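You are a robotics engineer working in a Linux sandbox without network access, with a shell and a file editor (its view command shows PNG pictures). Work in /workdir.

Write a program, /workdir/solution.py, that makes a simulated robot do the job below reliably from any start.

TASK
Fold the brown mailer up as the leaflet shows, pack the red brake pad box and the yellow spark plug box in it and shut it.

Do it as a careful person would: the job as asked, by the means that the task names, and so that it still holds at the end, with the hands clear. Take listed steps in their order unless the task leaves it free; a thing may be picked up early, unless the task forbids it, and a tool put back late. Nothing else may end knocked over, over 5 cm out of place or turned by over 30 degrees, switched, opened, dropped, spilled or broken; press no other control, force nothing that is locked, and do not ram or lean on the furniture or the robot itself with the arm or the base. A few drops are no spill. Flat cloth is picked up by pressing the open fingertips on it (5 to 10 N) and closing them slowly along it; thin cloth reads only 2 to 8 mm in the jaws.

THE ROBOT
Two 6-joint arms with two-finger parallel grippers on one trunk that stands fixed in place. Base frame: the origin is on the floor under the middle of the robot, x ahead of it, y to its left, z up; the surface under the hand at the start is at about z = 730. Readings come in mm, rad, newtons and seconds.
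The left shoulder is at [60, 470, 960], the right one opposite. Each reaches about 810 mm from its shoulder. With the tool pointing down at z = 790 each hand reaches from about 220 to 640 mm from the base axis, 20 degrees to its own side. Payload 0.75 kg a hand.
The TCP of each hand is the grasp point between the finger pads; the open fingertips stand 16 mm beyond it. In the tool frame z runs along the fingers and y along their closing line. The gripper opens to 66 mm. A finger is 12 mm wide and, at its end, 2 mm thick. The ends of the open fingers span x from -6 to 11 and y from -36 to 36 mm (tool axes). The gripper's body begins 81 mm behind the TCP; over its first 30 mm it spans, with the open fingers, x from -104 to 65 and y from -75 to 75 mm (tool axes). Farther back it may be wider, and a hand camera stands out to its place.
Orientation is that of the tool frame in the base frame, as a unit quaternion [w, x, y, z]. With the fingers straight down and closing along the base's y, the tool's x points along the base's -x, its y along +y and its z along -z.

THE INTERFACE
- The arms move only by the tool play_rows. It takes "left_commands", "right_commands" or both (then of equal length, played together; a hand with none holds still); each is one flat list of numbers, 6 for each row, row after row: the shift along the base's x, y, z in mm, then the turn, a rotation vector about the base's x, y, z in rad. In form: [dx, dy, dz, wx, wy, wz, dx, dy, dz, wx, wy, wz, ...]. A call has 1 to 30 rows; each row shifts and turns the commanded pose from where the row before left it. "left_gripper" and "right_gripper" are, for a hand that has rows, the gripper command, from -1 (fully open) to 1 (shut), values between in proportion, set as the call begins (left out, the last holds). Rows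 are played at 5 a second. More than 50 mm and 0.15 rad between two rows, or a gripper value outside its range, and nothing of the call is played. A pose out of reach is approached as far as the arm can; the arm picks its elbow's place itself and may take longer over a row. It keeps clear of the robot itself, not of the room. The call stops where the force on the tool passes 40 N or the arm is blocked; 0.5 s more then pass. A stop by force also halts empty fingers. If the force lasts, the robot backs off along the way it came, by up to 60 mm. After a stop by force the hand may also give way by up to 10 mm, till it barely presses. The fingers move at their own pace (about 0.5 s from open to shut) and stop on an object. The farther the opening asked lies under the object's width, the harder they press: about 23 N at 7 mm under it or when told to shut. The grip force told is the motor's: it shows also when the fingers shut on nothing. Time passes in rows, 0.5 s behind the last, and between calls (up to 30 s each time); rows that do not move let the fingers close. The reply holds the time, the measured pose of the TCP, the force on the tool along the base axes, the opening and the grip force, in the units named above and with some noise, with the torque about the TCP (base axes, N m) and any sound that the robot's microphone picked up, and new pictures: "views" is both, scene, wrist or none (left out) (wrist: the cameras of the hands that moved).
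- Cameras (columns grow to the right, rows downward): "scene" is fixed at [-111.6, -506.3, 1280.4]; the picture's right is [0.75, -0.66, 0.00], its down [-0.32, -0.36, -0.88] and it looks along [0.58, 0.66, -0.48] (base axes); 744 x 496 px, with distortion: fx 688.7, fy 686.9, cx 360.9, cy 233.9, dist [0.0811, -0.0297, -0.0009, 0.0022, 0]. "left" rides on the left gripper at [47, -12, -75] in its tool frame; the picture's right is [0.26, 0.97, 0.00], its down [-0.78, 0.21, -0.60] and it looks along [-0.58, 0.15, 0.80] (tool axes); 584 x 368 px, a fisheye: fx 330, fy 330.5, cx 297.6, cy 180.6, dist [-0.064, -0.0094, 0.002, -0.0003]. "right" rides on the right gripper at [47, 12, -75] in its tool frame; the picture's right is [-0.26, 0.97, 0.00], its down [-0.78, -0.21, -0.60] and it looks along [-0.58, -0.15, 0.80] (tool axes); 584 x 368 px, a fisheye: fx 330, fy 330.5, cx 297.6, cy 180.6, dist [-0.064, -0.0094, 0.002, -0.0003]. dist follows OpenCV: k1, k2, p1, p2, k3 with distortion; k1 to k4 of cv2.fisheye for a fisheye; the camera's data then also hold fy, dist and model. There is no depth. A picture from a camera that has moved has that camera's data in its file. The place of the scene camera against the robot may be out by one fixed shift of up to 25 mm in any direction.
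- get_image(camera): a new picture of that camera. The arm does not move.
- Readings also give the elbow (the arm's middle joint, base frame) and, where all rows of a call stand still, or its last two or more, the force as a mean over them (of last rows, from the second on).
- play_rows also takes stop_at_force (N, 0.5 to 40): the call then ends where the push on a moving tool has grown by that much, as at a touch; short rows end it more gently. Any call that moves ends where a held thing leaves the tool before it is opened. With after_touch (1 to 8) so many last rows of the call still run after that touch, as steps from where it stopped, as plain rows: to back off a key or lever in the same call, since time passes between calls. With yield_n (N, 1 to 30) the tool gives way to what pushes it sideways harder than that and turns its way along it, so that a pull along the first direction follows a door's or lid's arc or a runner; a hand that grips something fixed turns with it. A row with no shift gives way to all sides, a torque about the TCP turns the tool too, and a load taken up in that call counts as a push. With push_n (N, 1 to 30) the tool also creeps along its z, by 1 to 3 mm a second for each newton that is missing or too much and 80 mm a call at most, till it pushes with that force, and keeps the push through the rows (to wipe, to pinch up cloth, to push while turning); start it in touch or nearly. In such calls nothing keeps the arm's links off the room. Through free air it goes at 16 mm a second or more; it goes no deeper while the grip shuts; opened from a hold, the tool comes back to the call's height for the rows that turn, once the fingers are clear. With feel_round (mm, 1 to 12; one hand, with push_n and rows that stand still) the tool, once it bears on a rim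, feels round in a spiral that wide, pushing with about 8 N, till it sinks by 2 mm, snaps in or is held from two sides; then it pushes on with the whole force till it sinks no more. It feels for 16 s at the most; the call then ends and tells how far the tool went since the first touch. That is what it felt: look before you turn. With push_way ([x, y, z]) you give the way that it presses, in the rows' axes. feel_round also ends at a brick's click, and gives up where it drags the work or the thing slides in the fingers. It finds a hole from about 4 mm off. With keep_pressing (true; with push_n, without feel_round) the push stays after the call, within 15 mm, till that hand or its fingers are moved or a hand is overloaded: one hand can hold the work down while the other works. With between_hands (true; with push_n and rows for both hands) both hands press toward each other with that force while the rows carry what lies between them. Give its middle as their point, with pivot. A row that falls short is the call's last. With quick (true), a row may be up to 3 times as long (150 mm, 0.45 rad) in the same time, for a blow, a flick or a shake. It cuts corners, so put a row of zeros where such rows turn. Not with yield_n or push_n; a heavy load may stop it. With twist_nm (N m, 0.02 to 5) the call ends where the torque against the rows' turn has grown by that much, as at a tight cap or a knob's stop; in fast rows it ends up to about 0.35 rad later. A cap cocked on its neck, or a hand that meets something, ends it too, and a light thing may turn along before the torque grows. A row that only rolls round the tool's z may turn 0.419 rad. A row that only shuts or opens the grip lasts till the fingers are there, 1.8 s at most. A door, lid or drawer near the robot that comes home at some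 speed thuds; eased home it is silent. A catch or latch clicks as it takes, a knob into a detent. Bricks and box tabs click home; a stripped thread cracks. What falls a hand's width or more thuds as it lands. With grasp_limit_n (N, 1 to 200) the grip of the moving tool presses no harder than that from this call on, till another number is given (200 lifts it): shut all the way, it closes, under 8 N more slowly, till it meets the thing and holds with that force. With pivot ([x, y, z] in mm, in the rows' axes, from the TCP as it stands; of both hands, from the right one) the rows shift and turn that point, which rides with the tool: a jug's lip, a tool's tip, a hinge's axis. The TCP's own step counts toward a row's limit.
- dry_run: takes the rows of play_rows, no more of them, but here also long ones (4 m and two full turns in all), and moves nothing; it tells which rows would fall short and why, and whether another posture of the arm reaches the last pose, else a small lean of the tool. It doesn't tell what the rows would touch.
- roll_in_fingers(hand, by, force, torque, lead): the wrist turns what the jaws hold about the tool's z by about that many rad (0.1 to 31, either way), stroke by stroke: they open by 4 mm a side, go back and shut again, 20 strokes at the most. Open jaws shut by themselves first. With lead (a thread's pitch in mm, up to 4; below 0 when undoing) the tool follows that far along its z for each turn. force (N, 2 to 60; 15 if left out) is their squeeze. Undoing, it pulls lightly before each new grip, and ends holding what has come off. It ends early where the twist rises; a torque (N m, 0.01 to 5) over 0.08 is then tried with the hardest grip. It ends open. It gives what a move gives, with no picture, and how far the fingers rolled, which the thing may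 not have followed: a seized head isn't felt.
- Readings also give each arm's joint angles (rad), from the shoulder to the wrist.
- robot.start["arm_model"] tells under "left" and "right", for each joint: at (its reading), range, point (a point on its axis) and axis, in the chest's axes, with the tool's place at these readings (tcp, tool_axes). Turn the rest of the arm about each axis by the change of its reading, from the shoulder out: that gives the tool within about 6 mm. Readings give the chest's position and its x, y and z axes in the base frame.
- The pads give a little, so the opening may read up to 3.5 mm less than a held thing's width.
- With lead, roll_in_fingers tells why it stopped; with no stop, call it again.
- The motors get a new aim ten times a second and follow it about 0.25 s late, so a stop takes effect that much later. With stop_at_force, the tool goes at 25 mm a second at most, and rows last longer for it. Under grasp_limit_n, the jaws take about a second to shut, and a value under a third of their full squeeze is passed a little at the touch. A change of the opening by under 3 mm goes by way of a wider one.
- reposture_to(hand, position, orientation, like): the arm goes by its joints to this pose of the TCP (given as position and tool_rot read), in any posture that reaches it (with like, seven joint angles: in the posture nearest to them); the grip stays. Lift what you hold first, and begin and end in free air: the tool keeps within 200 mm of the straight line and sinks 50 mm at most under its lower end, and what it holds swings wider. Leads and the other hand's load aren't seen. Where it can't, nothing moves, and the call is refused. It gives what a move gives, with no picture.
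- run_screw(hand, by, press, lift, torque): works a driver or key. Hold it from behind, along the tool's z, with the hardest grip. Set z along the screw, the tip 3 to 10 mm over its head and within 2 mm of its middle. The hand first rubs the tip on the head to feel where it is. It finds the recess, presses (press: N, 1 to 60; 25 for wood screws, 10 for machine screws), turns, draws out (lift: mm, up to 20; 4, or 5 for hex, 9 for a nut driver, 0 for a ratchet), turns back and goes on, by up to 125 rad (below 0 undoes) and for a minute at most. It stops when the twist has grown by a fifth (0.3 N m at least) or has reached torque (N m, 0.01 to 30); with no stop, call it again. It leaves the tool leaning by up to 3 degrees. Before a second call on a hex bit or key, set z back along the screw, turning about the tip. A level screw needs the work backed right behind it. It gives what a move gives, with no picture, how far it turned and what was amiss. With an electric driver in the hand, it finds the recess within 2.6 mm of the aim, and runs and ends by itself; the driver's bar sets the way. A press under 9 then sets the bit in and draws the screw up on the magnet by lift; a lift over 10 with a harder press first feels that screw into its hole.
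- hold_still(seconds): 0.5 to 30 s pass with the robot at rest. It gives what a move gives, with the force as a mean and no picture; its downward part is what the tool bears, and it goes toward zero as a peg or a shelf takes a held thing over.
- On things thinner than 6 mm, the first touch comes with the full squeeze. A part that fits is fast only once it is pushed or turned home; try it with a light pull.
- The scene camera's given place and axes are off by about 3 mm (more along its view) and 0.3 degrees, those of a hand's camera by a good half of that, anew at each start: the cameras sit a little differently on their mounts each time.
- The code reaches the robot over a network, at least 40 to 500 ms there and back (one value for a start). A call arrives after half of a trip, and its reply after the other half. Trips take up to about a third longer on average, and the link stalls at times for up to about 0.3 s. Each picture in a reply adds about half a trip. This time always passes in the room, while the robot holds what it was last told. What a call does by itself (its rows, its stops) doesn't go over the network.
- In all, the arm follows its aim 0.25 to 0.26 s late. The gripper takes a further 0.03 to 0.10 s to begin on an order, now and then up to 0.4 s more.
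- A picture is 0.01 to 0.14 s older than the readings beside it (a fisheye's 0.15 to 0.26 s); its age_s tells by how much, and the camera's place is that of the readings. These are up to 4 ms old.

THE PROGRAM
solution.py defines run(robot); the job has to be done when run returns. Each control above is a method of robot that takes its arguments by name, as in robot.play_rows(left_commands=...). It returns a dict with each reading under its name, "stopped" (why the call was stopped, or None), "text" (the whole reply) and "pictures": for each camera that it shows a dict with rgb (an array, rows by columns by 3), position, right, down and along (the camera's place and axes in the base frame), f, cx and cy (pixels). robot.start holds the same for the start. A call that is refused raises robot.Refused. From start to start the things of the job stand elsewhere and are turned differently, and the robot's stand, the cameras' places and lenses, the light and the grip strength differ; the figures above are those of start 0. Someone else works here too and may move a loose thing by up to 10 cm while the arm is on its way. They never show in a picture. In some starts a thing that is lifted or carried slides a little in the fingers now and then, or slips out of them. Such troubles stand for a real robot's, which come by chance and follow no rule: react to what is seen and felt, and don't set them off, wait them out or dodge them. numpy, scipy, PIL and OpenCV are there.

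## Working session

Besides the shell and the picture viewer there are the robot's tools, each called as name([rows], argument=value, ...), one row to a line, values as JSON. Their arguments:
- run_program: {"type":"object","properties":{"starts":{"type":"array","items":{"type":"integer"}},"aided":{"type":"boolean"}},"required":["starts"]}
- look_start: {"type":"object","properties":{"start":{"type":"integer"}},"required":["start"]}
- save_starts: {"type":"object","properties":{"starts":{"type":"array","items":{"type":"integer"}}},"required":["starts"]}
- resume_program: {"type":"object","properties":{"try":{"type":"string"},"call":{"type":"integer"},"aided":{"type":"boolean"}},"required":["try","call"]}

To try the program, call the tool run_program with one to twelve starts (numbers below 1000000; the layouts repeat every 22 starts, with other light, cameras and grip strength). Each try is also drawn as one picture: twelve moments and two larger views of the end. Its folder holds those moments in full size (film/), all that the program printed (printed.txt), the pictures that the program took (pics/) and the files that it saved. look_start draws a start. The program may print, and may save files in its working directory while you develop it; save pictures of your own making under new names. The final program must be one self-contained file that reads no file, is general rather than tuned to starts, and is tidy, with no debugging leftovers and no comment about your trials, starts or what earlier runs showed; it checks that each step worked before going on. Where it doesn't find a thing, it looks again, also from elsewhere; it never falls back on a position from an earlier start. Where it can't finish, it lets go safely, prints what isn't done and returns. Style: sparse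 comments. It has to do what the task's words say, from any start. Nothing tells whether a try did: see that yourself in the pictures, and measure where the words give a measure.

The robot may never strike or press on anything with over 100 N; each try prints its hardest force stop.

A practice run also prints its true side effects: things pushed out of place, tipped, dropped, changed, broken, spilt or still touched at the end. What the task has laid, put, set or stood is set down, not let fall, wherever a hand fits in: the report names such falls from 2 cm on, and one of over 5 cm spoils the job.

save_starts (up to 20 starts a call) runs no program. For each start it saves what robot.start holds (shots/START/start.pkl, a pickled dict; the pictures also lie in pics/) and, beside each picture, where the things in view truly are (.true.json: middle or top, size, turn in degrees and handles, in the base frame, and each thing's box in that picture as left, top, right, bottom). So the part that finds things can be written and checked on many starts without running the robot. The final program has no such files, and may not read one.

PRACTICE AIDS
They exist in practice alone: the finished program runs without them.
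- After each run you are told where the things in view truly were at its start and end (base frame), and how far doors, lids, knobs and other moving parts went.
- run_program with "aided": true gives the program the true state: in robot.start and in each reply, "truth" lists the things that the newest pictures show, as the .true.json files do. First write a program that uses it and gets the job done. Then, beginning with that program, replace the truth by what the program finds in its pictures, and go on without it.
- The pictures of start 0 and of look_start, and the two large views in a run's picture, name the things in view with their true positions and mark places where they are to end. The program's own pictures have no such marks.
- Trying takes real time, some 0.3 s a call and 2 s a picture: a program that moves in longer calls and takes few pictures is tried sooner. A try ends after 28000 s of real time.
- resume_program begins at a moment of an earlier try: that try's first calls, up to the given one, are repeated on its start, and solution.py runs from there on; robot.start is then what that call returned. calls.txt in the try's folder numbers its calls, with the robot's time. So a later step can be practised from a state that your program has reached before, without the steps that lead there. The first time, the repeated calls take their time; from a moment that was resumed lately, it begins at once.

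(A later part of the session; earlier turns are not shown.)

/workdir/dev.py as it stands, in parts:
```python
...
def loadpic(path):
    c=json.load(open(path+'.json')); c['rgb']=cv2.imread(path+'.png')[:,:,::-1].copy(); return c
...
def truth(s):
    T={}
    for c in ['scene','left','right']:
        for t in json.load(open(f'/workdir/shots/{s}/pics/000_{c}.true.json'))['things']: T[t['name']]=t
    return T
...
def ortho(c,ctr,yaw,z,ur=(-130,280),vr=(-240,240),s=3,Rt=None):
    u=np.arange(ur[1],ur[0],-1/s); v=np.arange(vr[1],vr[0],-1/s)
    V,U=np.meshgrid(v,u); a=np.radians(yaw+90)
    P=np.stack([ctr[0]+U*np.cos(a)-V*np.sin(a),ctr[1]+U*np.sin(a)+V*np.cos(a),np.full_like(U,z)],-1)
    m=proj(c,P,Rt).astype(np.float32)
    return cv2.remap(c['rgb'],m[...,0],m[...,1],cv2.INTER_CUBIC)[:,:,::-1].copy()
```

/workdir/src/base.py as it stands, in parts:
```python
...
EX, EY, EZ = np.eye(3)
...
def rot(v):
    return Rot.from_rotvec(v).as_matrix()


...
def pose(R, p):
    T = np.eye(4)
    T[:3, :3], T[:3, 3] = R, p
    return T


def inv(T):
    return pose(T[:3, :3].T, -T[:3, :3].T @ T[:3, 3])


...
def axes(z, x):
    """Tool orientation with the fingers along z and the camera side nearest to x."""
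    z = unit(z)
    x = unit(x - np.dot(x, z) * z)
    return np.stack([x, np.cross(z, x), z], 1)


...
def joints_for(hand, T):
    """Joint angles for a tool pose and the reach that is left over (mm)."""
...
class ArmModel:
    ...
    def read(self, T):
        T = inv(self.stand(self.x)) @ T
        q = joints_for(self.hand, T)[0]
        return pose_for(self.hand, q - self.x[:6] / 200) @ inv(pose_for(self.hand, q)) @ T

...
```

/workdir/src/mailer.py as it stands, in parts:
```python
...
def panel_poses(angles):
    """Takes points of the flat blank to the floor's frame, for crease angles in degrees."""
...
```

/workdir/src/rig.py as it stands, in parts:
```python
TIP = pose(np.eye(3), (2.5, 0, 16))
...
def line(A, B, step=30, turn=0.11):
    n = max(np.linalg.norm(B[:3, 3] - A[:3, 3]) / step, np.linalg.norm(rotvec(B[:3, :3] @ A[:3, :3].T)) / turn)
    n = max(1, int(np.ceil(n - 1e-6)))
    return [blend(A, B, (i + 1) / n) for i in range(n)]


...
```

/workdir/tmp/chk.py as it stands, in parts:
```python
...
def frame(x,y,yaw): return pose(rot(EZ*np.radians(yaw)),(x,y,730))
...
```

```bash
cd /workdir && cat src/steps.py src/debug.py src/exp.py mk.sh lg.sh dev.py mont.py
```

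```text
def grip_for(opening):
    return 1 - opening / 33


def lean(u, v):
    """The way up the fingers, leaning by these angles (degrees) toward u and v."""
    return unit((np.tan(np.radians(u)), np.tan(np.radians(v)), 1))


def heading(degrees):
    return rot(np.radians(degrees) * EZ) @ EX


def flat(x, y, yaw):
    return pose(rot(np.radians(yaw) * EZ), (x, y, TABLE))


def ramp(x, a, b):
    return float(np.clip((x - a) / (b - a), 0, 1))


def on_panel(name, point, angles):
    return apply(panel_poses(angles)[name], point)


def finger(tip, shaft, other, opening, flip):
    """The pose that puts one fingertip at tip; the other finger lies toward other."""
    z = -unit(shaft)
    y = unit(other - np.dot(other, z) * z)
    return pose(np.stack([np.cross(flip * y, z), flip * y, z], 1), tip + y * (opening / 2 + 0.5))


def tool(tip, shaft, camera):
    return pose(axes(-unit(shaft), camera), tip)


def resting(point, toward, tilt, flip):
    """Both fingertips on the card, the hand leaning toward a heading; flip 1 has the camera on the lower side."""
    t = np.radians(tilt)
    return tool((*point, CARD + 4.5 * np.sin(t)), np.sin(t) * heading(toward) + np.cos(t) * EZ, flip * heading(toward))


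def backed(T, d):
    return moved(T, -d * T[:3, 2])


class Job:
    def __init__(self, rig):
        self.rig, self.L, self.R = rig, rig.left, rig.right
        self.M, self.angles = None, {}

    def at(self, hand, T, force=(0, 0, 0)):
        return hand.pressing(self.M @ T, self.M[:3, :3] @ force)

    def travel(self, hand, *points, opening=None):
        path, A = [], hand.aim
        for B in points:
            path += swing(hand, A, B)
            A = B
        return self.rig.play({hand: path}, None if opening is None else {hand: grip_for(opening)}, free=[hand])

    def park(self, hand):
        T = tool((310, 60 + 270 * hand.sign, TABLE + 200), EZ, heading(180 - 45 * hand.sign))
        self.travel(hand, pose(hand.aim[:3, :3], (*hand.aim[:2, 3], max(hand.aim[2, 3], TABLE + 110))), T)

    def press(self, hand, T, force, opening=60):
        T = hand.rest = self.M @ T
        self.travel(hand, moved(T, 110 * EZ), moved(T, 25 * EZ), opening=opening)
        self.rig.go(hand, moved(T, 7 * EZ), step=8, free=True)
        return self.rig.go(hand, T, hand.pressing(T, -force * EZ), step=4)

    def unpress(self, hand):
        self.rig.go(hand, hand.rest, moved(hand.rest, 10 * EZ), step=5)
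        self.rig.go(hand, moved(hand.rest, 110 * EZ), free=True)

    def drag(self, hand, T, goal):
        """Slides the blank under two fingertips: to the left first, then round, then the rest of the way."""
        self.press(hand, T, 8)
        end = goal @ T
        left = moved(hand.rest, max(0, end[1, 3] - hand.rest[1, 3]) * EY)
        for B in (left, pose(end[:3, :3], left[:3, 3]), end):
            A, hand.rest = hand.rest, B
            way = B[:3, 3] - A[:3, 3]
            pull = 4.5 * way / max(8, np.linalg.norm(way))
            path = [hand.pressing(P, pull - 8 * EZ) for P in [A] + line(A, B, 8, 0.03)]
            self.rig.go(hand, *path, hand.pressing(B, -8 * EZ), step=10, turn=0.04)
        self.M = goal
        self.unpress(hand)

    def slide_to(self, T, x, y, yaw):
        goal = flat(x, y, yaw)
        for _ in range(4):
            off = inv(goal) @ self.M
            if np.linalg.norm(off[:2, 3]) < 9 and abs(off[1, 0]) < 0.06:
                break
            self.drag(self.L, T, goal)
            self.look()

    def crack(self, hand, panel, edge, out, flip, arc):
        """Butts the inside of one fingertip against a free edge, lifts the edge by friction and lets it spring back."""
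        shaft = unit(0.14 * out + EZ)
        at = lambda p, force=(0, 0, 0): self.at(hand, finger(p, shaft, -out, 64, flip), force)
        tip = lambda: apply(inv(self.M) @ hand.now, (0, -flip * 32.5, 0))
        p = vec(*edge, 0.5)
        way = self.M[:3, :3].T @ unit(np.cross(EZ, apply(self.M, p) - shoulder(hand.name)))
        way *= -np.sign(way @ out)
        q = p + 7 * way / (way @ out)
        self.travel(hand, at(q + 110 * EZ), at(q + 20 * EZ), opening=64)
        self.rig.go(hand, at(q + 6 * EZ), step=8, free=True)
        self.rig.go(hand, at(q), at(q, -3 * EZ), step=3)
        table = tip()[2]
        self.rig.go(hand, at(q + 9 * EZ), step=5)
        z = table + 4
        self.rig.go(hand, at(q + z * EZ), step=2)
        for _ in range(3):
            if tip()[2] > table + 0.7:
                z -= min(2.5, tip()[2] - table - 0.2)
                self.rig.go(hand, at(q + z * EZ), step=1)
        self.rig.go(hand, at(p + z * EZ, 3.2 * way), step=5, still=2)
        push = 2.4 * way
        path = [at(p + (z + k) * EZ, push) for k in (0, 0.5, 1, 2, 3)]
        self.rig.go(hand, *path, step=6)
        self.rig.go(hand, *[at(on_panel(panel, p, angles), push) for angles in arc], step=6, still=15)
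        top = on_panel(panel, p, arc[-1])[2] * EZ
        self.rig.go(hand, at(q + 0.6 * top), at(q + 0.6 * top + 8 * out), step=8, free=True)

    def crack_wing(self):
        L, R = self.L, self.R
        self.park(L)
        self.press(R, resting((145, -45), -120, 35, 1), 12)
        self.crack(L, 'left wing', (172, 131.5), EY, -1, [{'left wing': a} for a in range(10, 41, 5)])
        self.unpress(R)

    def raise_back(self):
        L, R = self.L, self.R

        def under(angle, r, v):
            shaft = lean(0, 50)
            other = rot(-shaft * np.radians(np.clip(angle - 10, 0, 90))) @ -EY
            tip = on_panel('back', (WALL_U + r, v, -1), {'back': angle})
            return self.at(L, finger(np.maximum(tip, (-999, -999, 6)), shaft, other, 40, -1))
        self.travel(L, moved(under(0, 112, 150), 40 * EZ), opening=40)
        self.press(R, resting((-30, -70), 0, 4, 1), 10, 50)
        self.rig.go(L, under(0, 112, 142), under(0, 112, 118), step=10)
        arc = [under(*a) for a in ((8, 112, 105), (18, 110, 90), (30, 100, 76), (45, 92, 70), (60, 88, 68), (75, 88, 68), (88, 88, 68))]
        for k in (slice(0, 2), slice(2, 4), slice(4, 7)):
            self.rig.go(L, *arc[k], step=10)
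        self.rig.robot.hold_still(seconds=8)
        self.rig.go(L, *arc[-2:2:-1], under(35, 95, 90), under(35, 95, 170), step=15, free=True)
        self.unpress(R)

    def fold_front(self):
        L, R = self.L, self.R
        self.press(R, resting((26, -72), -105, 38, 1), 14, 30)
        self.crack(L, 'front', (-LID_U, 25), -EX, 1, [{'front': a} for a in range(10, 46, 5)])
        at = lambda p: self.at(L, finger(p, lean(-10, 0), EX, 56, 1))
        self.travel(L, at(vec(-122, 68, 30)), at(vec(-118, 68, 7)), opening=56)
        arc = [at(vec(-104, 68, 7)), at(vec(-88, 68, 26))] + [at(on_panel('front', (-WALL_U - 42, 68, -0.5), {'front': a})) for a in (70, 90, 110, 130, 150)]
        for k in (slice(0, 2), slice(2, 4), slice(4, 7)):
            self.rig.go(L, *arc[k], step=10)
        self.rig.robot.hold_still(seconds=12)
        self.rig.go(L, *arc[-2:1:-1], at(vec(-80, 68, 45)), at(vec(-80, 68, 110)), step=15, free=True)
        self.unpress(R)


import pickle, json, os, sys, copy
np.set_printoptions(precision=1, suppress=True, linewidth=200)
LOG = open('log.txt', 'w')
def say(*a): print(*a, file=LOG, flush=True)
SHORT = {'front wall':'F','back wall':'B','left front ear':'lfe','right front ear':'rfe','left back ear':'lbe','right back ear':'rbe','left outer wall':'lo','right outer wall':'ro','left wall top':'lt','right wall top':'rt','left inner wall':'li','right inner wall':'ri','lid':'lid','left lid wing':'lw','right lid wing':'rw','tuck flap':'tuck'}
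def truth_dict(r):
    return {SHORT[t['name'][13:]]: t['now'] for t in r.get('truth', []) if 'now' in t and t['name'][13:] in SHORT}
def truth_pose(r):
    T = {t['name']: t for t in r.get('truth', [])}
    if 'brown mailer' not in T: return None
    m = T['brown mailer']; A, B = [(0, 0)], [m['centre'][:2]]
    PP = panel_poses({LONG[k]: v for k, v in truth_dict(r).items()})
    for k, t in T.items():
        n = LONG.get(SHORT.get(k[13:]))
        if n and all(p == 'floor' or 'brown mailer ' + FULL[p] in T for p in chain(n)):
            A.append(apply(PP[n], (*PIVOT[n], 1.5))[:2]); B.append(t['pivot'][:2])
    from scipy.optimize import least_squares
    a0 = np.radians(m['yaw'] + 90); A, B = np.array(A), np.array(B)
    def res(x): return np.r_[np.ravel(A @ rot(EZ * x[2])[:2, :2].T + x[:2] - B), (x[2] - a0) * 57]
    x = least_squares(res, [*m['centre'][:2], a0], loss='soft_l1').x
    return pose(rot(EZ * x[2]), (*x[:2], 730))
LONG = dict(F='front', B='back', lid='lid', tuck='tuck', **{s[0] + k: s + ' ' + v for s in HANDS for k, v in dict(fe='front ear', be='back ear', o='outer', t='top', i='inner', w='wing').items()})
FULL = {LONG[v]: k for k, v in SHORT.items()}
def chain(n): return [] if n == 'floor' else [PANELS[n][0]] + chain(PANELS[n][0])
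PIVOT = {n: PANELS[n][1] for n in CREASES}
for s_ in HANDS:
    PIVOT[s_ + ' front ear'] = (-80.7, 90 * SIGN[s_]); PIVOT[s_ + ' back ear'] = (80.7, 90 * SIGN[s_]); PIVOT[s_ + ' wing'] = (158, WING_V * SIGN[s_])
LAST = {}
def truth_line(r):
    out = ['M%d,%d,%d %d t%d' % (*t['centre'], t['yaw'] + 90, t['tilt']) for t in r.get('truth', []) if t['name'] == 'brown mailer']
    if out == LAST.get('M'): out = []
    elif out: LAST['M'] = out
    return ' '.join(out + ['%s=%.0f' % kv for kv in sorted(truth_dict(r).items()) if abs(kv[1] - LAST.get(kv[0], 0)) > .9 and not LAST.update([kv])])
class DebugRig(Rig):
    def __init__(self, robot, s=None, state=None):
        super().__init__(robot)
        self.log, self.tag, self.M = [robot.start], '', truth_pose(robot.start)
        if state:
            r = pickle.load(open('/workdir/runs/%s/log.pkl' % state[0], 'rb'))[state[1]]
            self.log = [None] * state[1] + [r]
            for h in self.hands:
                h.__dict__.update({k: v for k, v in r['hands'][h.name].items() if k != 'x'}); h.model.x = r['hands'][h.name]['x']
            self.M = r['M']
        elif s is not None:
            X = pickle.load(open('/workdir/tmp/cal_%d.pkl' % s, 'rb'))
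            for h in self.hands: h.model.x = X[h.name]; h.aim = h.now
        for h in self.hands:
            if not hasattr(h, 'sent'): h.sent = h.reading
        still = robot.hold_still
        def hold_still(**k):
            self.reply = still(**k)
            for h in self.hands: h.take(self.reply)
            (lambda: self.noted([h for h in self.hands if h.now[2, 3] < 900]))()
        robot.hold_still = hold_still
        inner = Hand.row
        def row(h, G):
            r = inner(h, G); h.sent = pose(rot(r[3:]) @ h.sent[:3, :3], h.sent[:3, 3] + r[:3]); return r
        Hand.row = row
    def noted(self, paths):
        r = dict(self.reply); self.log.append(r)
        Mt = truth_pose(r)
        r['hands'] = {h.name: dict({k: copy.deepcopy(v) for k, v in h.__dict__.items() if k != 'model'}, x=h.model.x.copy()) for h in self.hands}
        r['M'] = self.M; r['job'] = (self.job.M, dict(self.job.angles))
        Mi = inv(self.M if Mt is None else Mt)
        s = ' | '.join('%s %s d%s F%s o%.0f g%.0f' % (h.name[0], self.tip(h, Mi), ((Mi @ h.now)[:3, 3] - (Mi @ h.aim)[:3, 3]).round().astype(int), (h.force @ self.M[:3, :3]).round().astype(int), h.opening, r[h.name + '_gripper_force']) for h in paths)
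        extra = [(k[:5] + ':' + str(r[k]))[:110] for k in r if 'reach' in k or 'sound' in k or 'hear' in k]
        f = sys._getframe(2)
        while f.f_code.co_name in ('go', 'play', 'travel', 'sync'): f = f.f_back
        if getattr(self, 'quiet', 0) and not r['stopped'] and not extra: return
        say(len(self.log) - 1, f.f_code.co_name, ' '.join(s.split()), (r['stopped'] or '')[:75], *extra, truth_line(r))
    def tip(self, h, Mi):
        k = getattr(h, 'watch', 0)
        return apply(Mi @ h.now, (0, k * (h.opening / 2 + .5), 0))
    def sync(self, views=None):
        if views: self.play({self.left: [self.left.aim]}, views=views)
        M = truth_pose(self.reply)
        if M is not None: self.M = M
    def at(self, p, z, x):
        return self.M @ pose(axes(vec(*z), vec(*x)), p)
    def save(self):
        pickle.dump(self.log, open('log.pkl', 'wb'))
class Debug:
    def look(self, views='both'):
        rig = self.rig
        if not OFFLINE:
            rig.sync(views); self.M = rig.M
            self.angles.update({LONG[k]: v for k, v in truth_dict(rig.reply).items()})
OFFLINE = False
def run(robot):
    rig = DebugRig(robot, START, STATE)
    job = type('J', (Debug, Job), {})(rig); job.M = rig.M; rig.job = job
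    if STATE: job.M, job.angles = rig.log[-1]['job']
    try: script(job)
    finally: rig.save()


START, STATE = 4, None
def script(j):
    L, R = j.L, j.R
    j.park(R)
    j.slide_to(resting((25, 40), 0, 0, -1), min(j.M[0, 3] + 5, 300), 120, 0)
    L.watch = 1
    j.crack_wing()
    j.raise_back()
    j.angles.update(back=50)
    j.park(R); j.park(L); j.look()
    L.watch = 0
    j.slide_to(resting((-10, 40), 0, 0, -1), 380, 120, 5)
    j.park(L)
    L.watch = -1
    j.fold_front()
    j.park(R); j.park(L); j.look()
cd /workdir; cat src/base.py src/rig.py src/mailer.py src/debug.py src/steps.py src/exp.py > solution.py
cd /workdir; d=$(ls -d runs/* | tail -1); date +%T; echo $d; tail -n +${1:-1} $d/log.txt; ls $d/pics/*.png | xargs -n1 basename | tr '\n' ' ' | tail -c 200
import numpy as np, cv2, json, pickle, glob, os
from scipy.spatial.transform import Rotation as Rot
def loadpic(path):
    c=json.load(open(path+'.json')); c['rgb']=cv2.imread(path+'.png')[:,:,::-1].copy(); return c
def camRt(c):
    R=np.array([c['right'],c['down'],c['along']],float).T
    u,_,vt=np.linalg.svd(R); return u@vt,np.array(c['position'],float)
def projc(c,Q):
    Q=np.asarray(Q,float); d=c['dist']
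    if c['model']=='fisheye':
        r=np.hypot(Q[...,0],Q[...,1])+1e-9; th=np.arctan2(r,Q[...,2]); t2=th*th
        s=th*(1+t2*(d[0]+t2*(d[1]+t2*(d[2]+t2*d[3]))))/r
        x,y=Q[...,0]*s,Q[...,1]*s
    else:
        a,b=Q[...,0]/Q[...,2],Q[...,1]/Q[...,2]; r2=a*a+b*b
        k=1+r2*(d[0]+r2*(d[1]+r2*d[4]))
        x=a*k+2*d[2]*a*b+d[3]*(r2+2*a*a); y=b*k+d[2]*(r2+2*b*b)+2*d[3]*a*b
    return np.stack([c['f']*x+c['cx'],c['fy']*y+c['cy']],-1)
def proj(c,P,Rt=None):
    R,t=Rt or camRt(c); return projc(c,(np.asarray(P,float)-t)@R)
def truth(s):
    T={}
    for c in ['scene','left','right']:
        for t in json.load(open(f'/workdir/shots/{s}/pics/000_{c}.true.json'))['things']: T[t['name']]=t
    return T
def start(s): return pickle.load(open(f'/workdir/shots/{s}/start.pkl','rb'))
def ortho(c,ctr,yaw,z,ur=(-130,280),vr=(-240,240),s=3,Rt=None):
    u=np.arange(ur[1],ur[0],-1/s); v=np.arange(vr[1],vr[0],-1/s)
    V,U=np.meshgrid(v,u); a=np.radians(yaw+90)
    P=np.stack([ctr[0]+U*np.cos(a)-V*np.sin(a),ctr[1]+U*np.sin(a)+V*np.cos(a),np.full_like(U,z)],-1)
    m=proj(c,P,Rt).astype(np.float32)
    return cv2.remap(c['rgb'],m[...,0],m[...,1],cv2.INTER_CUBIC)[:,:,::-1].copy()
import sys,cv2,glob,numpy as np,os
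# mont.py RUN scale cols names...   (hand pictures are turned upright)
d=sorted(glob.glob('/workdir/runs/'+sys.argv[1]+'*'))[-1] if sys.argv[1]!='-' else sorted(glob.glob('/workdir/runs/*'))[-1]
sc=float(sys.argv[2]); cols=int(sys.argv[3]); ims=[]
for n in sys.argv[4:]:
    crop=None
    if ':' in n: n,c=n.split(':'); crop=[int(v) for v in c.split(',')]
    for f in sorted(glob.glob(d+'/pics/'+n+'*.png') or glob.glob(d+'/'+n+'*.png')):
        im=cv2.imread(f)
        if crop: im=im[crop[1]:crop[3],crop[0]:crop[2]]
        W=int(584*sc); im=cv2.resize(im,(W,int(W*im.shape[0]/im.shape[1])),interpolation=cv2.INTER_CUBIC if W>im.shape[1] else cv2.INTER_AREA)
        im=(255*(im/255.)**.8).astype(np.uint8)
        cv2.putText(im,os.path.basename(f)[:-4],(5,15),0,.5,(0,255,255)); ims.append(im)
rows=[]
for i in range(0,len(ims),cols):
    r=ims[i:i+cols]; H=max(x.shape[0] for x in r)
    r=[np.pad(x,((0,H-x.shape[0]),(0,0),(0,0))) for x in r]+[np.zeros((H,W,3),np.uint8)]*(cols-len(r))
    rows.append(np.hstack(r))
cv2.imwrite('/workdir/tmp/a.png',np.vstack(rows))
```

View /workdir/start0/pics/000_scene.png

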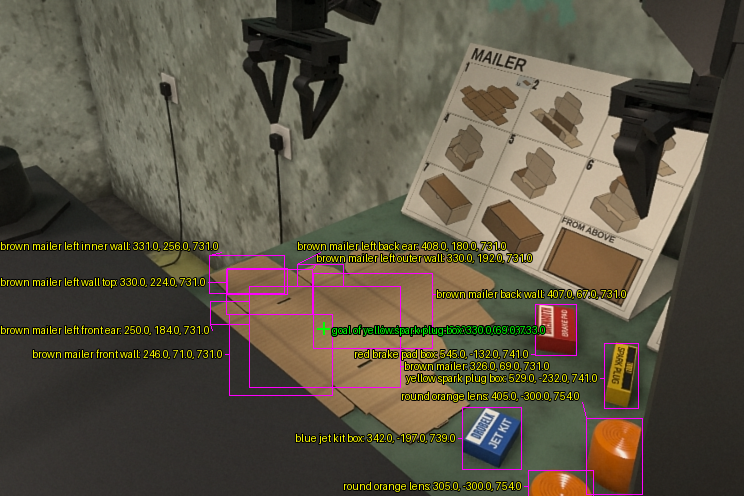

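View /workdir/start0/pics/000_left.png

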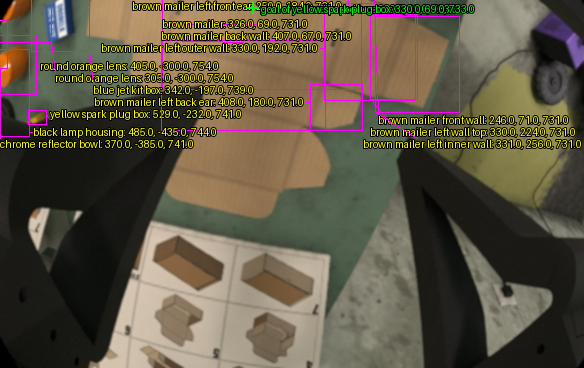

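```bash
cd /workdir && cat tmp/off.py tmp/chk.py; ls runs; python3 - <<'E'
from dev import *
for k,t in truth(4).items(): print(k,{a:b for a,b in t.items() if a not in('name','box')})
E
```

```text
# offline run of script(): ideal tracking, reports reach / limits / keep-out / hand-hand trouble
import sys,os; os.chdir('/workdir/tmp')
exec(open('/workdir/tmp/chk.py').read())
exec(open('/workdir/solution.py').read().replace('class Hand:','class Hand:',1))
from dev import start
OFFLINE=True
PANELCHECK=[a for a in sys.argv[2:]]
class Off(Rig):
    def play(self,paths,grips=None,free=(),still=0,views='none',**o):
        for h,g in (grips or {}).items(): h.grip=g
        f=sys._getframe(1)
        while f.f_code.co_name in('go','travel'): f=f.f_back
        name=f.f_code.co_name+':%d<'%f.f_lineno+f.f_back.f_code.co_name; worst={}
        def note(k,v,lim):
            if v<lim and v<worst.get(k,1e9): worst[k]=v
        n=max(len(p) for p in paths.values()); self.t+=(n+still)*.2+.8
        for i in range(n):
            for h,p in paths.items():
                h.aim=p[min(i,len(p)-1)]; h.reading=h.goal=h.aim@inv(TIP); h.opening=33*(1-h.grip)
                q,sp=joints_for(h.name,h.reading); note(h.name[0]+' reach',sp,10)
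                lim=np.minimum(q-LIMITS[:,0],LIMITS[:,1]-q); note(h.name[0]+' limit%d'%(lim.argmin()+1),lim.min()*57,6)
                for k,v in parts(h.name,h.opening).items():
                    W=apply(h.aim,cloud(h.name,h.opening)[k][0]); note(h.name[0]+' base '+k,np.maximum(W[:,0]-179,W[:,2]-838).min(),8)
                    if k[0]!='f': note(h.name[0]+' table '+k,W[:,2].min()-730,25)
            if (i%3==0 or i==n-1) and np.linalg.norm(self.left.aim[:3,3]-self.right.aim[:3,3])<330:
                Tl,Tr=self.left.aim,self.right.aim
                for k,c in cloud('left',self.left.opening).items():
                    for k2,c2 in cloud('right',self.right.opening).items():
                        note('hands %s/%s'%(k,k2),max(sdist(apply(inv(Tr)@Tl,c[0]),c2),sdist(apply(inv(Tl)@Tr,c2[0]),c)),20)
            if (i%2==0 or i==n-1) and not name.startswith(('drag','carry')):
                PP=panel_poses(self.job.angles)
                for h in paths:
                    for k,c in cloud(h.name,h.opening).items():
                        if k[0]=='f' and k not in PANELCHECK: continue
                        for pn in PANELS: note('%s %s/%s'%(h.name[0],k,pn.replace(' ','_')),sdist(apply(inv(h.aim)@self.job.M@PP[pn],PC[pn]),c)-1.5,5 if k[0]!='f' else -1)
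        if worst: print(name,' '.join('[%s %d]'%kv for kv in worst.items()))
        return True
class Fake:
    def __init__(s,k): s.start=start(k)
    def hold_still(s,seconds): pass
k=int(sys.argv[1]); rig=Off(Fake(k)); rig.t=0
job=type('J',(Debug,Job),{})(rig); job.M=layout(k); rig.job=job
script(job); print('time %d'%rig.t)
import sys; sys.path.insert(0,'/workdir')
for f in ('base','rig','mailer'): exec(open('/workdir/src/%s.py'%f).read())
from dev import truth
from scipy.spatial import cKDTree, ConvexHull
np.set_printoptions(precision=0,suppress=True,linewidth=200)
def boxpts(x,y,z): return np.array([(a,b,c) for a in x for b in y for c in z],float)
def parts(hand,o):
    s=SIGN[hand]; P={}
    for k in(1,-1):
        P['f%+d'%k]=np.vstack([boxpts((-2,7),(k*o/2,k*(o/2+2)),(16,)),boxpts((-23,21),(k*(o/2+2),k*(o/2+23)),(-35,)),boxpts((-29,25),(k*(o/2+3),k*(o/2+23)),(-50,-75))])
    P['rail']=boxpts((-38,28),(-75,75),(-75,-105)); P['eye']=boxpts((28,65),(-12*s-17,-12*s+17),(-72,-100))
    P['d405']=boxpts((-120,-60),(-23,23),(-95,-140)); P['mount']=boxpts((-60,-30),(-23,23),(-105,-140)); P['motor']=boxpts((-32,32),(-36,36),(-105,-235))
    return {k:v-vec(2.5,0,16) for k,v in P.items()}
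_c={}
def cloud(hand,o):
    key=(hand,round(o))
    if key not in _c:
        out={}; rng=np.random.default_rng(0)
        for k,v in parts(hand,round(o)).items():
            h=ConvexHull(v); pts=[v]
            for t in h.simplices:
                a,b,c=v[t]; n=int(max(np.linalg.norm(b-a),np.linalg.norm(c-a),np.linalg.norm(c-b))/5)+1
                pts+= [np.array([a+(b-a)*i/n+(c-a)*j/n for i in range(n+1) for j in range(n+1-i)])]
            out[k]=(np.unique(np.vstack(pts).round(0),axis=0),h.equations)
        _c[key]=out
    return _c[key]
def panel_cloud(name):
    poly=np.array(PANELS[name][3],np.float32); lo,hi=poly.min(0),poly.max(0)
    g=[(u,v,1.5) for u in np.arange(lo[0],hi[0]+.1,3) for v in np.arange(lo[1],hi[1]+.1,3) if cv2.pointPolygonTest(poly,(float(u),float(v)),False)>=0]
    for a,b in zip(poly,np.roll(poly,1,0)): g+=[(*(a+(b-a)*t),1.5) for t in np.linspace(0,1,int(np.linalg.norm(b-a)/3)+2)]
    return np.array(g)
PC={n:panel_cloud(n) for n in PANELS}
def sdist(P,cl):
    pts,eq=cl; d=(P@eq[:,:3].T+eq[:,3]).max(1); return d.min()
def check(M,angles,hands,near=8,tag=''):
    """hands: {name:(T world, opening)}"""
    out=[]; PP=panel_poses(angles)
    for h,(T,o) in hands.items():
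        q,spare=joints_for(h,T@inv(TIP)); cl=cloud(h,o); s='%s reach%d'%(h[0],spare)
        lim=np.minimum(q-LIMITS[:,0],LIMITS[:,1]-q)
        s+=' q4,5,6=%.1f,%.1f,%.1f'%tuple(q[3:])
        if lim.min()<.15: s+=' LIMIT%d'%(lim.argmin()+1)
        for k,c in cl.items():
            W=apply(T,c[0]); ko=np.maximum(W[:,0]-179,W[:,2]-838).min()
            if ko<near+4: s+=' base:%s%d'%(k,ko)
            z=W[:,2].min()-730
            if k[0]!='f' and z<25: s+=' table:%s%d'%(k,z)
            for n in PANELS:
                d=sdist(apply(inv(T)@M@PP[n],PC[n]),c)-1.5
                if d<(near if k[0]!='f' else 1): s+=' %s/%s=%d'%(k,n.replace(' ','_'),d)
        out.append(s)
    if len(hands)==2:
        (Tl,ol),(Tr,orr)=hands['left'],hands['right']; best=(1e9,)
        for k,c in cloud('left',ol).items():
            for k2,c2 in cloud('right',orr).items():
                d=max(sdist(apply(inv(Tr)@Tl,c[0]),c2),sdist(apply(inv(Tl)@Tr,c2[0]),c)); best=min(best,(d,k,k2))
        if best[0]<40: out.append('hands %d %s/%s'%best)
    print(tag,' | '.join(out))
def frame(x,y,yaw): return pose(rot(EZ*np.radians(yaw)),(x,y,730))
def layout(s):
    m=truth(s)['brown mailer']; return frame(*m['centre'][:2],m['yaw']+90)
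def tool(p,shaft,x): return pose(axes(-vec(*shaft),vec(*x)),p)
002_start1
004_start0
005_start0
005_start4
006_start4
007_start4
008_start4
009_start4
010_start4
011_start4
012_start4
013_start4
014_start4
015_start0
016_start0
017_start4
018_start4
019_start4
020_start4
021_start4
022_start4
023_start4
024_start4
025_start4
026_start4
027_start4
028_start4
029_start4
brown mailer {'centre': [306.0, 24.0, 731.0], 'size': [186.0, 103.0, 3.0], 'yaw': -98.0, 'tilt': 0, 'foot_top_z': [730.0, 733.0]}
red brake pad box {'centre': [545.0, -137.0, 741.0], 'size': [46.0, 70.0, 22.0], 'yaw': 14.0, 'tilt': 0, 'foot_top_z': [730.0, 752.0]}
brown mailer inside {'top': [310.0, 24.0, 733.0], 'size': [142.0, 76.0], 'yaw': -98.0}
yellow spark plug box {'centre': [524.0, -251.0, 741.0], 'size': [24.0, 86.0, 22.0], 'yaw': 76.0, 'tilt': 0, 'foot_top_z': [730.0, 752.0]}
round orange lens {'centre': [305.0, -300.0, 754.0], 'size': [54.0, 54.0, 48.0], 'yaw': -90.0, 'tilt': 0, 'foot_top_z': [730.0, 777.0]}
chrome reflector bowl {'centre': [370.0, -385.0, 741.0], 'size': [45.0, 45.0, 22.0], 'yaw': -90.0, 'tilt': 0, 'foot_top_z': [730.0, 752.0]}
blue jet kit box {'centre': [324.0, -230.0, 739.0], 'size': [40.0, 56.0, 18.0], 'yaw': -90.0, 'tilt': 0, 'foot_top_z': [730.0, 748.0]}
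large white bulb {'centre': [280.0, -417.0, 757.0], 'size': [25.0, 25.0, 46.0], 'yaw': -90.0, 'tilt': 0, 'foot_top_z': [734.0, 780.0]}
brown mailer left outer wall {'centre': [324.0, 146.0, 731.0], 'moves': 'turns', 'axis': [0.99, -0.14, 0.0], 'pivot': [319.0, 117.0, 731.0], 'now': -0.0, 'shut_open': [90.0, 0.0]}
brown mailer left back ear {'centre': [400.0, 124.0, 731.0], 'handles': [[399.0, 142.0, 731.0]], 'moves': 'turns', 'axis': [0.99, -0.14, 0.0], 'pivot': [399.0, 102.0, 731.0], 'now': 0.0, 'shut_open': [90.0, 0.0]}
brown mailer back wall {'centre': [386.0, 13.0, 731.0], 'moves': 'turns', 'axis': [-0.14, -0.99, 0.0], 'pivot': [357.0, 17.0, 731.0], 'now': -0.0, 'shut_open': [90.0, 0.0]}
black lamp housing {'centre': [485.0, -435.0, 744.0], 'size': [226.0, 111.0, 29.0], 'yaw': -90.0, 'tilt': 0, 'foot_top_z': [730.0, 759.0]}
brown mailer left wall top {'centre': [328.0, 178.0, 731.0], 'moves': 'turns', 'axis': [0.99, -0.14, 0.0], 'pivot': [328.0, 174.0, 731.0], 'now': -0.0, 'shut_open': [90.0, 0.0]}
red reflector button {'centre': [360.0, -457.0, 737.0], 'size': [36.0, 36.0, 13.0], 'yaw': -90.0, 'tilt': 0, 'foot_top_z': [730.0, 743.0]}
brown mailer left front ear {'centre': [244.0, 147.0, 731.0], 'handles': [[250.0, 163.0, 731.0]], 'moves': 'turns', 'axis': [0.99, -0.14, 0.0], 'pivot': [238.0, 125.0, 731.0], 'now': -0.0, 'shut_open': [90.0, 0.0]}
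```

```bash
cd /workdir && cat tmp/lay.py; cat tmp/flat.py tmp/cal2.py; python3 - <<'E'
from dev import *
for s in range(22):
    T=truth(s); m=T['brown mailer']
    print(s,m['centre'][:2],m['yaw']+90,[(k[:7],t.get('centre',[0,0])[:2],t.get('size'),t.get('yaw')) for k,t in T.items() if 'leaf' in k or 'blue' in k])
E
```

```text
import sys,pickle,glob; sys.path.insert(0,'/workdir')
exec(open('/workdir/src/base.py').read())
from dev import *
np.set_printoptions(precision=0,suppress=True,linewidth=200)
ims=[]
for s in range(22):
    T=truth(s); m=T['brown mailer']; M=pose(rot(EZ*np.radians(m['yaw']+90)),(*m['centre'][:2],730))
    out=[]
    for n in['red brake pad box','yellow spark plug box','blue jet kit box','round orange lens']:
        if n in T: out.append('%s %s %d'%(n[:3],apply(inv(M),T[n]['centre'])[:2],(T[n]['yaw']-m['yaw']+90)%180-90))
    print(s,m['centre'][:2],m['yaw']+90,'table',T['round orange lens']['yaw']+90 if 'round orange lens' in T else '?',*out)
    if s in(0,1,3,4,5,6,7,8,9,11,15,19):
        im=ortho(start(s)['pictures']['scene'],m['centre'],m['yaw'],732,(-200,400),(-400,330),.62); cv2.putText(im,str(s),(5,20),0,.7,(0,255,255)); ims.append(im)
cv2.imwrite('tmp/a.png',np.vstack([np.hstack(ims[i*4:i*4+4]) for i in range(3)]))
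import sys,pickle; sys.path.insert(0,'/workdir')
exec(open('/workdir/src/base.py').read())
from dev import projc,camRt,truth
from scipy.optimize import least_squares
from scipy.ndimage import map_coordinates
np.set_printoptions(precision=2,suppress=True,linewidth=200)
half=[(-109.5,10),(-109.5,90),(-107.5,90.5),(-107,111),(-92,137),(-58,137),(-54,133),(-54,96),None,(-52,96),(-52,151.5),(-49,151.6),(-48.5,158),(-46,214.5),(-9,214.5),None,(9,214.5),(46,214.5),(48.5,158),(49,151.6),(52,151.5),(52,96),None,(54,96),(54,133),(58,137),(92,137),(107,111),(107.5,90.5),None,(112,88),(116,99),(124,110),(138,122),(155,131.5),(185.5,131.5),(203,82.5),(209,82.5),(209.1,77.5),(244,77.5),(253,75),(259.5,68.5),(262,59.5),(262,0)]
def samples(step=5):
    P=[];N=[];I=[]
    for s in(1,-1):
        for i,(a,b) in enumerate(zip(half,half[1:])):
            if a is None or b is None: continue
            a=vec(*a);b=vec(*b);L=np.linalg.norm(b-a)
            if L<8: continue
            n=max(1,int(L/step)); d=(b-a)/L
            for k in range(n):
                p=a+d*(2+(L-4)*(k+.5)/n)
                P.append([p[0],p[1]*s,2.8]);N.append([-d[1],d[0]*s,0]);I.append(i)
    return np.array(P),np.array(N),np.array(I)
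P,N,I=samples()
def feat(rgb):
    f=cv2.GaussianBlur(rgb.astype(np.float32),(0,0),.7)
    return f
def fit(c,C,ranges=(30,15,8,4,4),dbg=None):
    f=feat(c['rgb']); br=f[...,0]-f[...,1]; lum=f.sum(2)/3
    ratio=br/(lum+20)
    for R_ in ranges:
        Ci=inv(C); Q=apply(Ci,P); p=projc(c,Q); t=projc(c,apply(Ci,P+np.cross(EZ,N)))-p
        n=np.stack([t[:,1],-t[:,0]],1); n/=np.linalg.norm(n,axis=1)[:,None]
        n*=np.sign(((projc(c,apply(Ci,P+N))-p)*n).sum(1))[:,None]
        s=np.arange(-R_-5,R_+5.1,.5)
        X=p[:,None]+s[None,:,None]*n[:,None]
        g=lambda im:map_coordinates(im,[X[...,1],X[...,0]],order=1,cval=np.nan)
        b=g(br); r=g(ratio); l=g(lum)
        d=(b[:,8:-12]-b[:,12:-8]); ok=(r[:,2:-18]>.12)&(r[:,20:]<-.05)&(l[:,20:]>35)
        d=np.where(ok&np.isfinite(d),d,0); k=d.argmax(1).clip(1,d.shape[1]-2); ar=np.arange(len(k))
        a0,a1,a2=d[ar,k-1],d[ar,k],d[ar,k+1]
        good=(a1>8)&(a0>0)&(a2>0)&(Q[:,2]>20)
        off=s[10:-10][k]+.5*.5*(a0-a2)/np.minimum(a0-2*a1+a2,-1e-6)
        e=p+off[:,None]*n
        if good.sum()<20: return None
        def res(x):
            return ((projc(c,apply(inv(C@pose(rot(x[3:]/200),x[:3])),P[good]))-e[good])*n[good]).sum(1)
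        o=least_squares(res,np.zeros(6),loss='cauchy',f_scale=max(.5,R_/6))
        C=C@pose(rot(o.x[3:]/200),o.x[:3])
    mm=np.abs(((projc(c,apply(inv(C),P+N))-projc(c,apply(inv(C),P)))*n).sum(1))
    if dbg is not None:
        im=cv2.resize(c['rgb'][:,:,::-1],None,fx=2,fy=2)
        for q,gd in zip(projc(c,apply(inv(C),P)),good): cv2.circle(im,tuple((q*2+.5).astype(int)),1,(0,255,0) if gd else (0,0,255),-1)
        dbg.append(im)
    return C,good,o.fun,-o.fun/mm[good]
def mailerT(s):
    m=truth(s)['brown mailer']; return pose(rot(EZ*np.radians(m['yaw']+90)),(*m['centre'][:2],730))
if __name__=='__main__':
    import collections
    E=collections.defaultdict(list); out=[]; dbg=[]
    for s in(0,4):
        L=pickle.load(open(f'runs/005_start{s}/log.pkl','rb')); M=mailerT(s)
        for r in L[1:]:
            for h,c in r['pictures'].items():
                C0=inv(M)@pose(*camRt(c)); o=fit(c,C0,dbg=dbg)
                if o is None: continue
                C,good,res,mm=o
                T=read_pose(r,h); Tt=M@C@inv(M@C0)@T
                out.append((s,h,T,Tt,good.sum(),np.median(abs(res)),r[h+'_joint angles'],r[h+'_contact_force'],r[h+'_wrist_torque']))
                if np.median(abs(res))<.6:
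                    for i,x in zip(I[good],mm): E[i].append(x)
                if s==0: print(s,h,good.sum(),'%.2f'%np.median(abs(res)),Tt[:3,3]-T[:3,3],np.degrees(rotvec(Tt[:3,:3]@T[:3,:3].T)),np.degrees(rotvec(T[:3,:3].T@Tt[:3,:3])))
    for i in sorted(E): print(half[i],half[i+1],len(E[i]),'%.2f'%np.median(E[i]))
    pickle.dump(out,open('tmp/cal.pkl','wb'))
    cv2.imwrite('tmp/a.png',np.vstack([np.hstack(dbg[i:i+2]) for i in(0,30)])[::1,::1])
import sys,pickle; sys.path.insert(0,'/workdir')
exec(open('/workdir/tmp/flat.py').read().split("if __name__")[0])
D=pickle.load(open('tmp/cal.pkl','rb'))
for s in(0,4):
  L=pickle.load(open(f'runs/005_start{s}/log.pkl','rb')); X={}
  for h in HANDS:
    mount=inv(read_pose(L[0],h))@pose(*camRt(L[0]['pictures'][h]))
    d=[x for x in D if x[0]==s and x[1]==h and x[5]<.5]
    A=ArmModel(h)
    def res(x): return np.r_[np.ravel([untwist(inv(o[3])@A.camera(o[2],o[2]@mount,x)@inv(mount)) for o in d])/.5,x/A.PRIOR]
    o=least_squares(res,A.x,loss='soft_l1'); print(s,h,o.x,o.fun[:-18].reshape(-1,6).std(0)*.5); X[h]=o.x
    A.x=o.x; print(untwist(inv(A.read(A.true(d[0][2])))@d[0][2]), mount[:3,3])
  pickle.dump(X,open(f'tmp/cal_{s}.pkl','wb'))
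0 [326.0, 69.0] -1.0 [('blue je', [342.0, -197.0], [40.0, 56.0, 18.0], -74.0)]
1 [354.0, 38.0] 33.0 [('blue je', [323.0, -163.0], [40.0, 56.0, 18.0], -121.0)]
2 [372.0, 30.0] -3.0 [('blue je', [396.0, -232.0], [40.0, 56.0, 18.0], -94.0)]
3 [323.0, -30.0] 23.0 [('blue je', [287.0, -232.0], [40.0, 56.0, 18.0], -84.0)]
4 [306.0, 24.0] -8.0 [('blue je', [324.0, -230.0], [40.0, 56.0, 18.0], -90.0)]
5 [373.0, 16.0] -9.0 []
6 [251.0, 7.0] 11.0 [('blue je', [234.0, -252.0], [40.0, 56.0, 18.0], -105.0)]
7 [352.0, 57.0] -16.0 [('blue je', [262.0, -205.0], [40.0, 56.0, 18.0], -110.0)]
8 [373.0, 20.0] 23.0 []
9 [350.0, 63.0] -4.0 []
10 [343.0, 77.0] -21.0 [('blue je', [381.0, -159.0], [40.0, 56.0, 18.0], -98.0)]
11 [355.0, 57.0] -7.0 [('blue je', [299.0, -221.0], [40.0, 56.0, 18.0], -92.0)]
12 [328.0, -27.0] 3.0 []
13 [335.0, 69.0] 12.0 [('blue je', [260.0, -138.0], [40.0, 56.0, 18.0], -97.0)]
14 [358.0, -12.0] 5.0 [('blue je', [333.0, -276.0], [40.0, 56.0, 18.0], -87.0)]
15 [378.0, 48.0] 19.0 [('blue je', [299.0, -159.0], [40.0, 56.0, 18.0], -64.0)]
16 [353.0, 85.0] 12.0 [('blue je', [325.0, -185.0], [40.0, 56.0, 18.0], -88.0)]
17 [315.0, 51.0] 17.0 [('blue je', [268.0, -165.0], [40.0, 56.0, 18.0], -87.0)]
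18 [366.0, 47.0] 15.0 [('blue je', [284.0, -192.0], [40.0, 56.0, 18.0], -91.0)]
19 [292.0, -18.0] -18.0 []
20 [345.0, 72.0] -19.0 [('blue je', [272.0, -208.0], [40.0, 56.0, 18.0], -56.0)]
21 [309.0, 44.0] 7.0 []
```

```bash
cd /workdir && python3 - <<'E'
from dev import *
ims=[]
for s in range(22):
    c=loadpic(f'shots/{s}/pics/000_scene')
    im=ortho(c,(0,0),-90,730,ur=(100,900),vr=(-350,450),s=0.4)
    im=(255*(im/255.)**.7).astype(np.uint8)
    for y in (0,100,200,300): cv2.line(im,(int((450-y)*.4),0),(int((450-y)*.4),6),(0,255,255))
    for x in range(200,900,100): cv2.line(im,(0,int((900-x)*.4)),(6,int((900-x)*.4)),(0,255,255))
    cv2.putText(im,str(s),(10,25),0,.7,(0,255,255),2); ims.append(im)
ims+=[ims[0]*0]*2
cv2.imwrite('tmp/a.png',np.vstack([np.hstack(ims[i:i+6]) for i in range(0,24,6)]))
E
```

```text
(no output)
```

View /workdir/tmp/a.png

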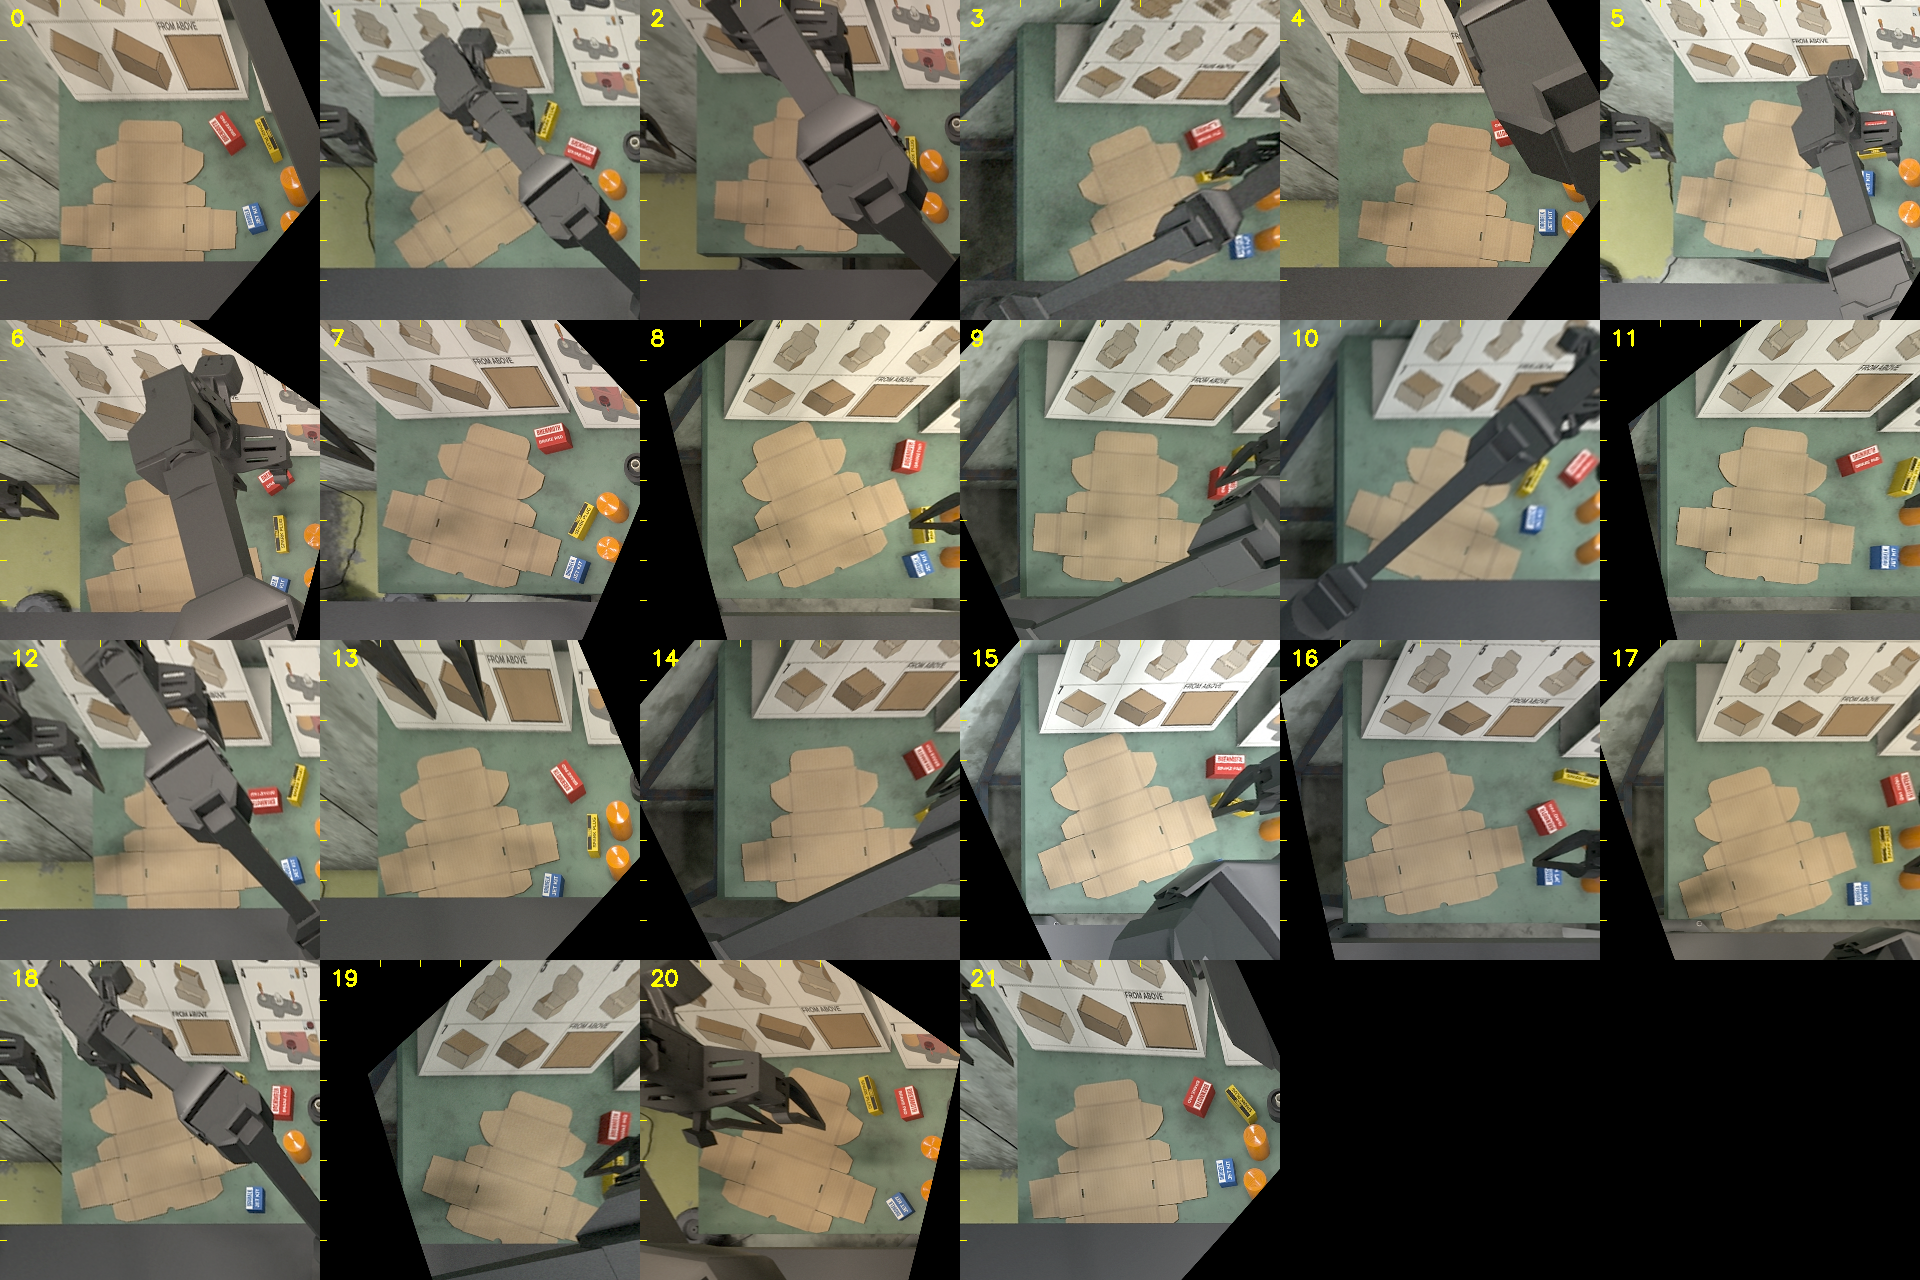

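```bash
cd /workdir
cat > tmp/t.py <<'E'
exec(open('/workdir/tmp/chk.py').read())
np.set_printoptions(precision=2)
def side(panel,u,v,ang,cam,skew=0):
    z=rot(np.radians(skew)*EZ)@-EY
    return panel_poses({panel:ang} if ang else {})[panel]@pose(axes(z,cam*EX),(u,v,1.5))
for cam in (1,-1):
  for panel,u,v,cx in (('left inner',0,185,300),('back',85,70,300),('front',-85,70,360)):
    for a in (0,45,90,147)[:1 if panel[0]=='l' else 4]:
        M=frame(cx,240 if panel[0]!='l' else 130,0); T=M@side(panel,u,v,a,cam)
        q,sp=joints_for('left',T@inv(TIP)); print(cam,panel,a,q,int(sp))
E
python3 tmp/t.py
```

```text
1 left inner 0 [-0.25  1.15 -4.12  1.32  1.53  1.4 ] 270
1 back 0 [-0.17  1.14  1.9   1.4   1.59  1.67] 206
1 back 45 [-0.18  1.07  1.99  1.4   1.59  0.87] 226
1 back 90 [-0.19  1.03  2.08  1.38  1.58  0.03] 249
1 back 147 [-0.21  1.08 -4.15  1.36  1.56 -1.07] 261
1 front 0 [-0.26  1.17 -4.05  1.32  1.5   1.31] 288
1 front 45 [-0.24  1.07 -4.01  1.33  1.52  2.15] 299
1 front 90 [-0.22  1.02 -4.05  1.35  1.55  3.04] 286
1 front 147 [-0.2   1.07 -4.19  1.37  1.57 -2.17] 253
-1 left inner 0 [-0.25  1.15 -4.13  1.33  1.53 -1.73] 267
-1 back 0 [-0.17  1.14  1.88  1.4   1.59 -1.46] 202
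-1 back 45 [-0.17  1.06  1.98  1.4   1.59 -2.25] 225
-1 back 90 [-0.19  1.01  2.09  1.38  1.58 -3.11] 252
-1 back 147 [-0.21  1.07 -4.13  1.36  1.55  2.06] 266
-1 front 0 [-0.25  1.17 -4.06  1.33  1.51 -1.82] 285
-1 front 45 [-0.24  1.08 -4.02  1.33  1.52 -0.98] 294
-1 front 90 [-0.22  1.04 -4.07  1.35  1.55 -0.11] 283
-1 front 147 [-0.2   1.08 -4.18  1.37  1.56  0.95] 254
```

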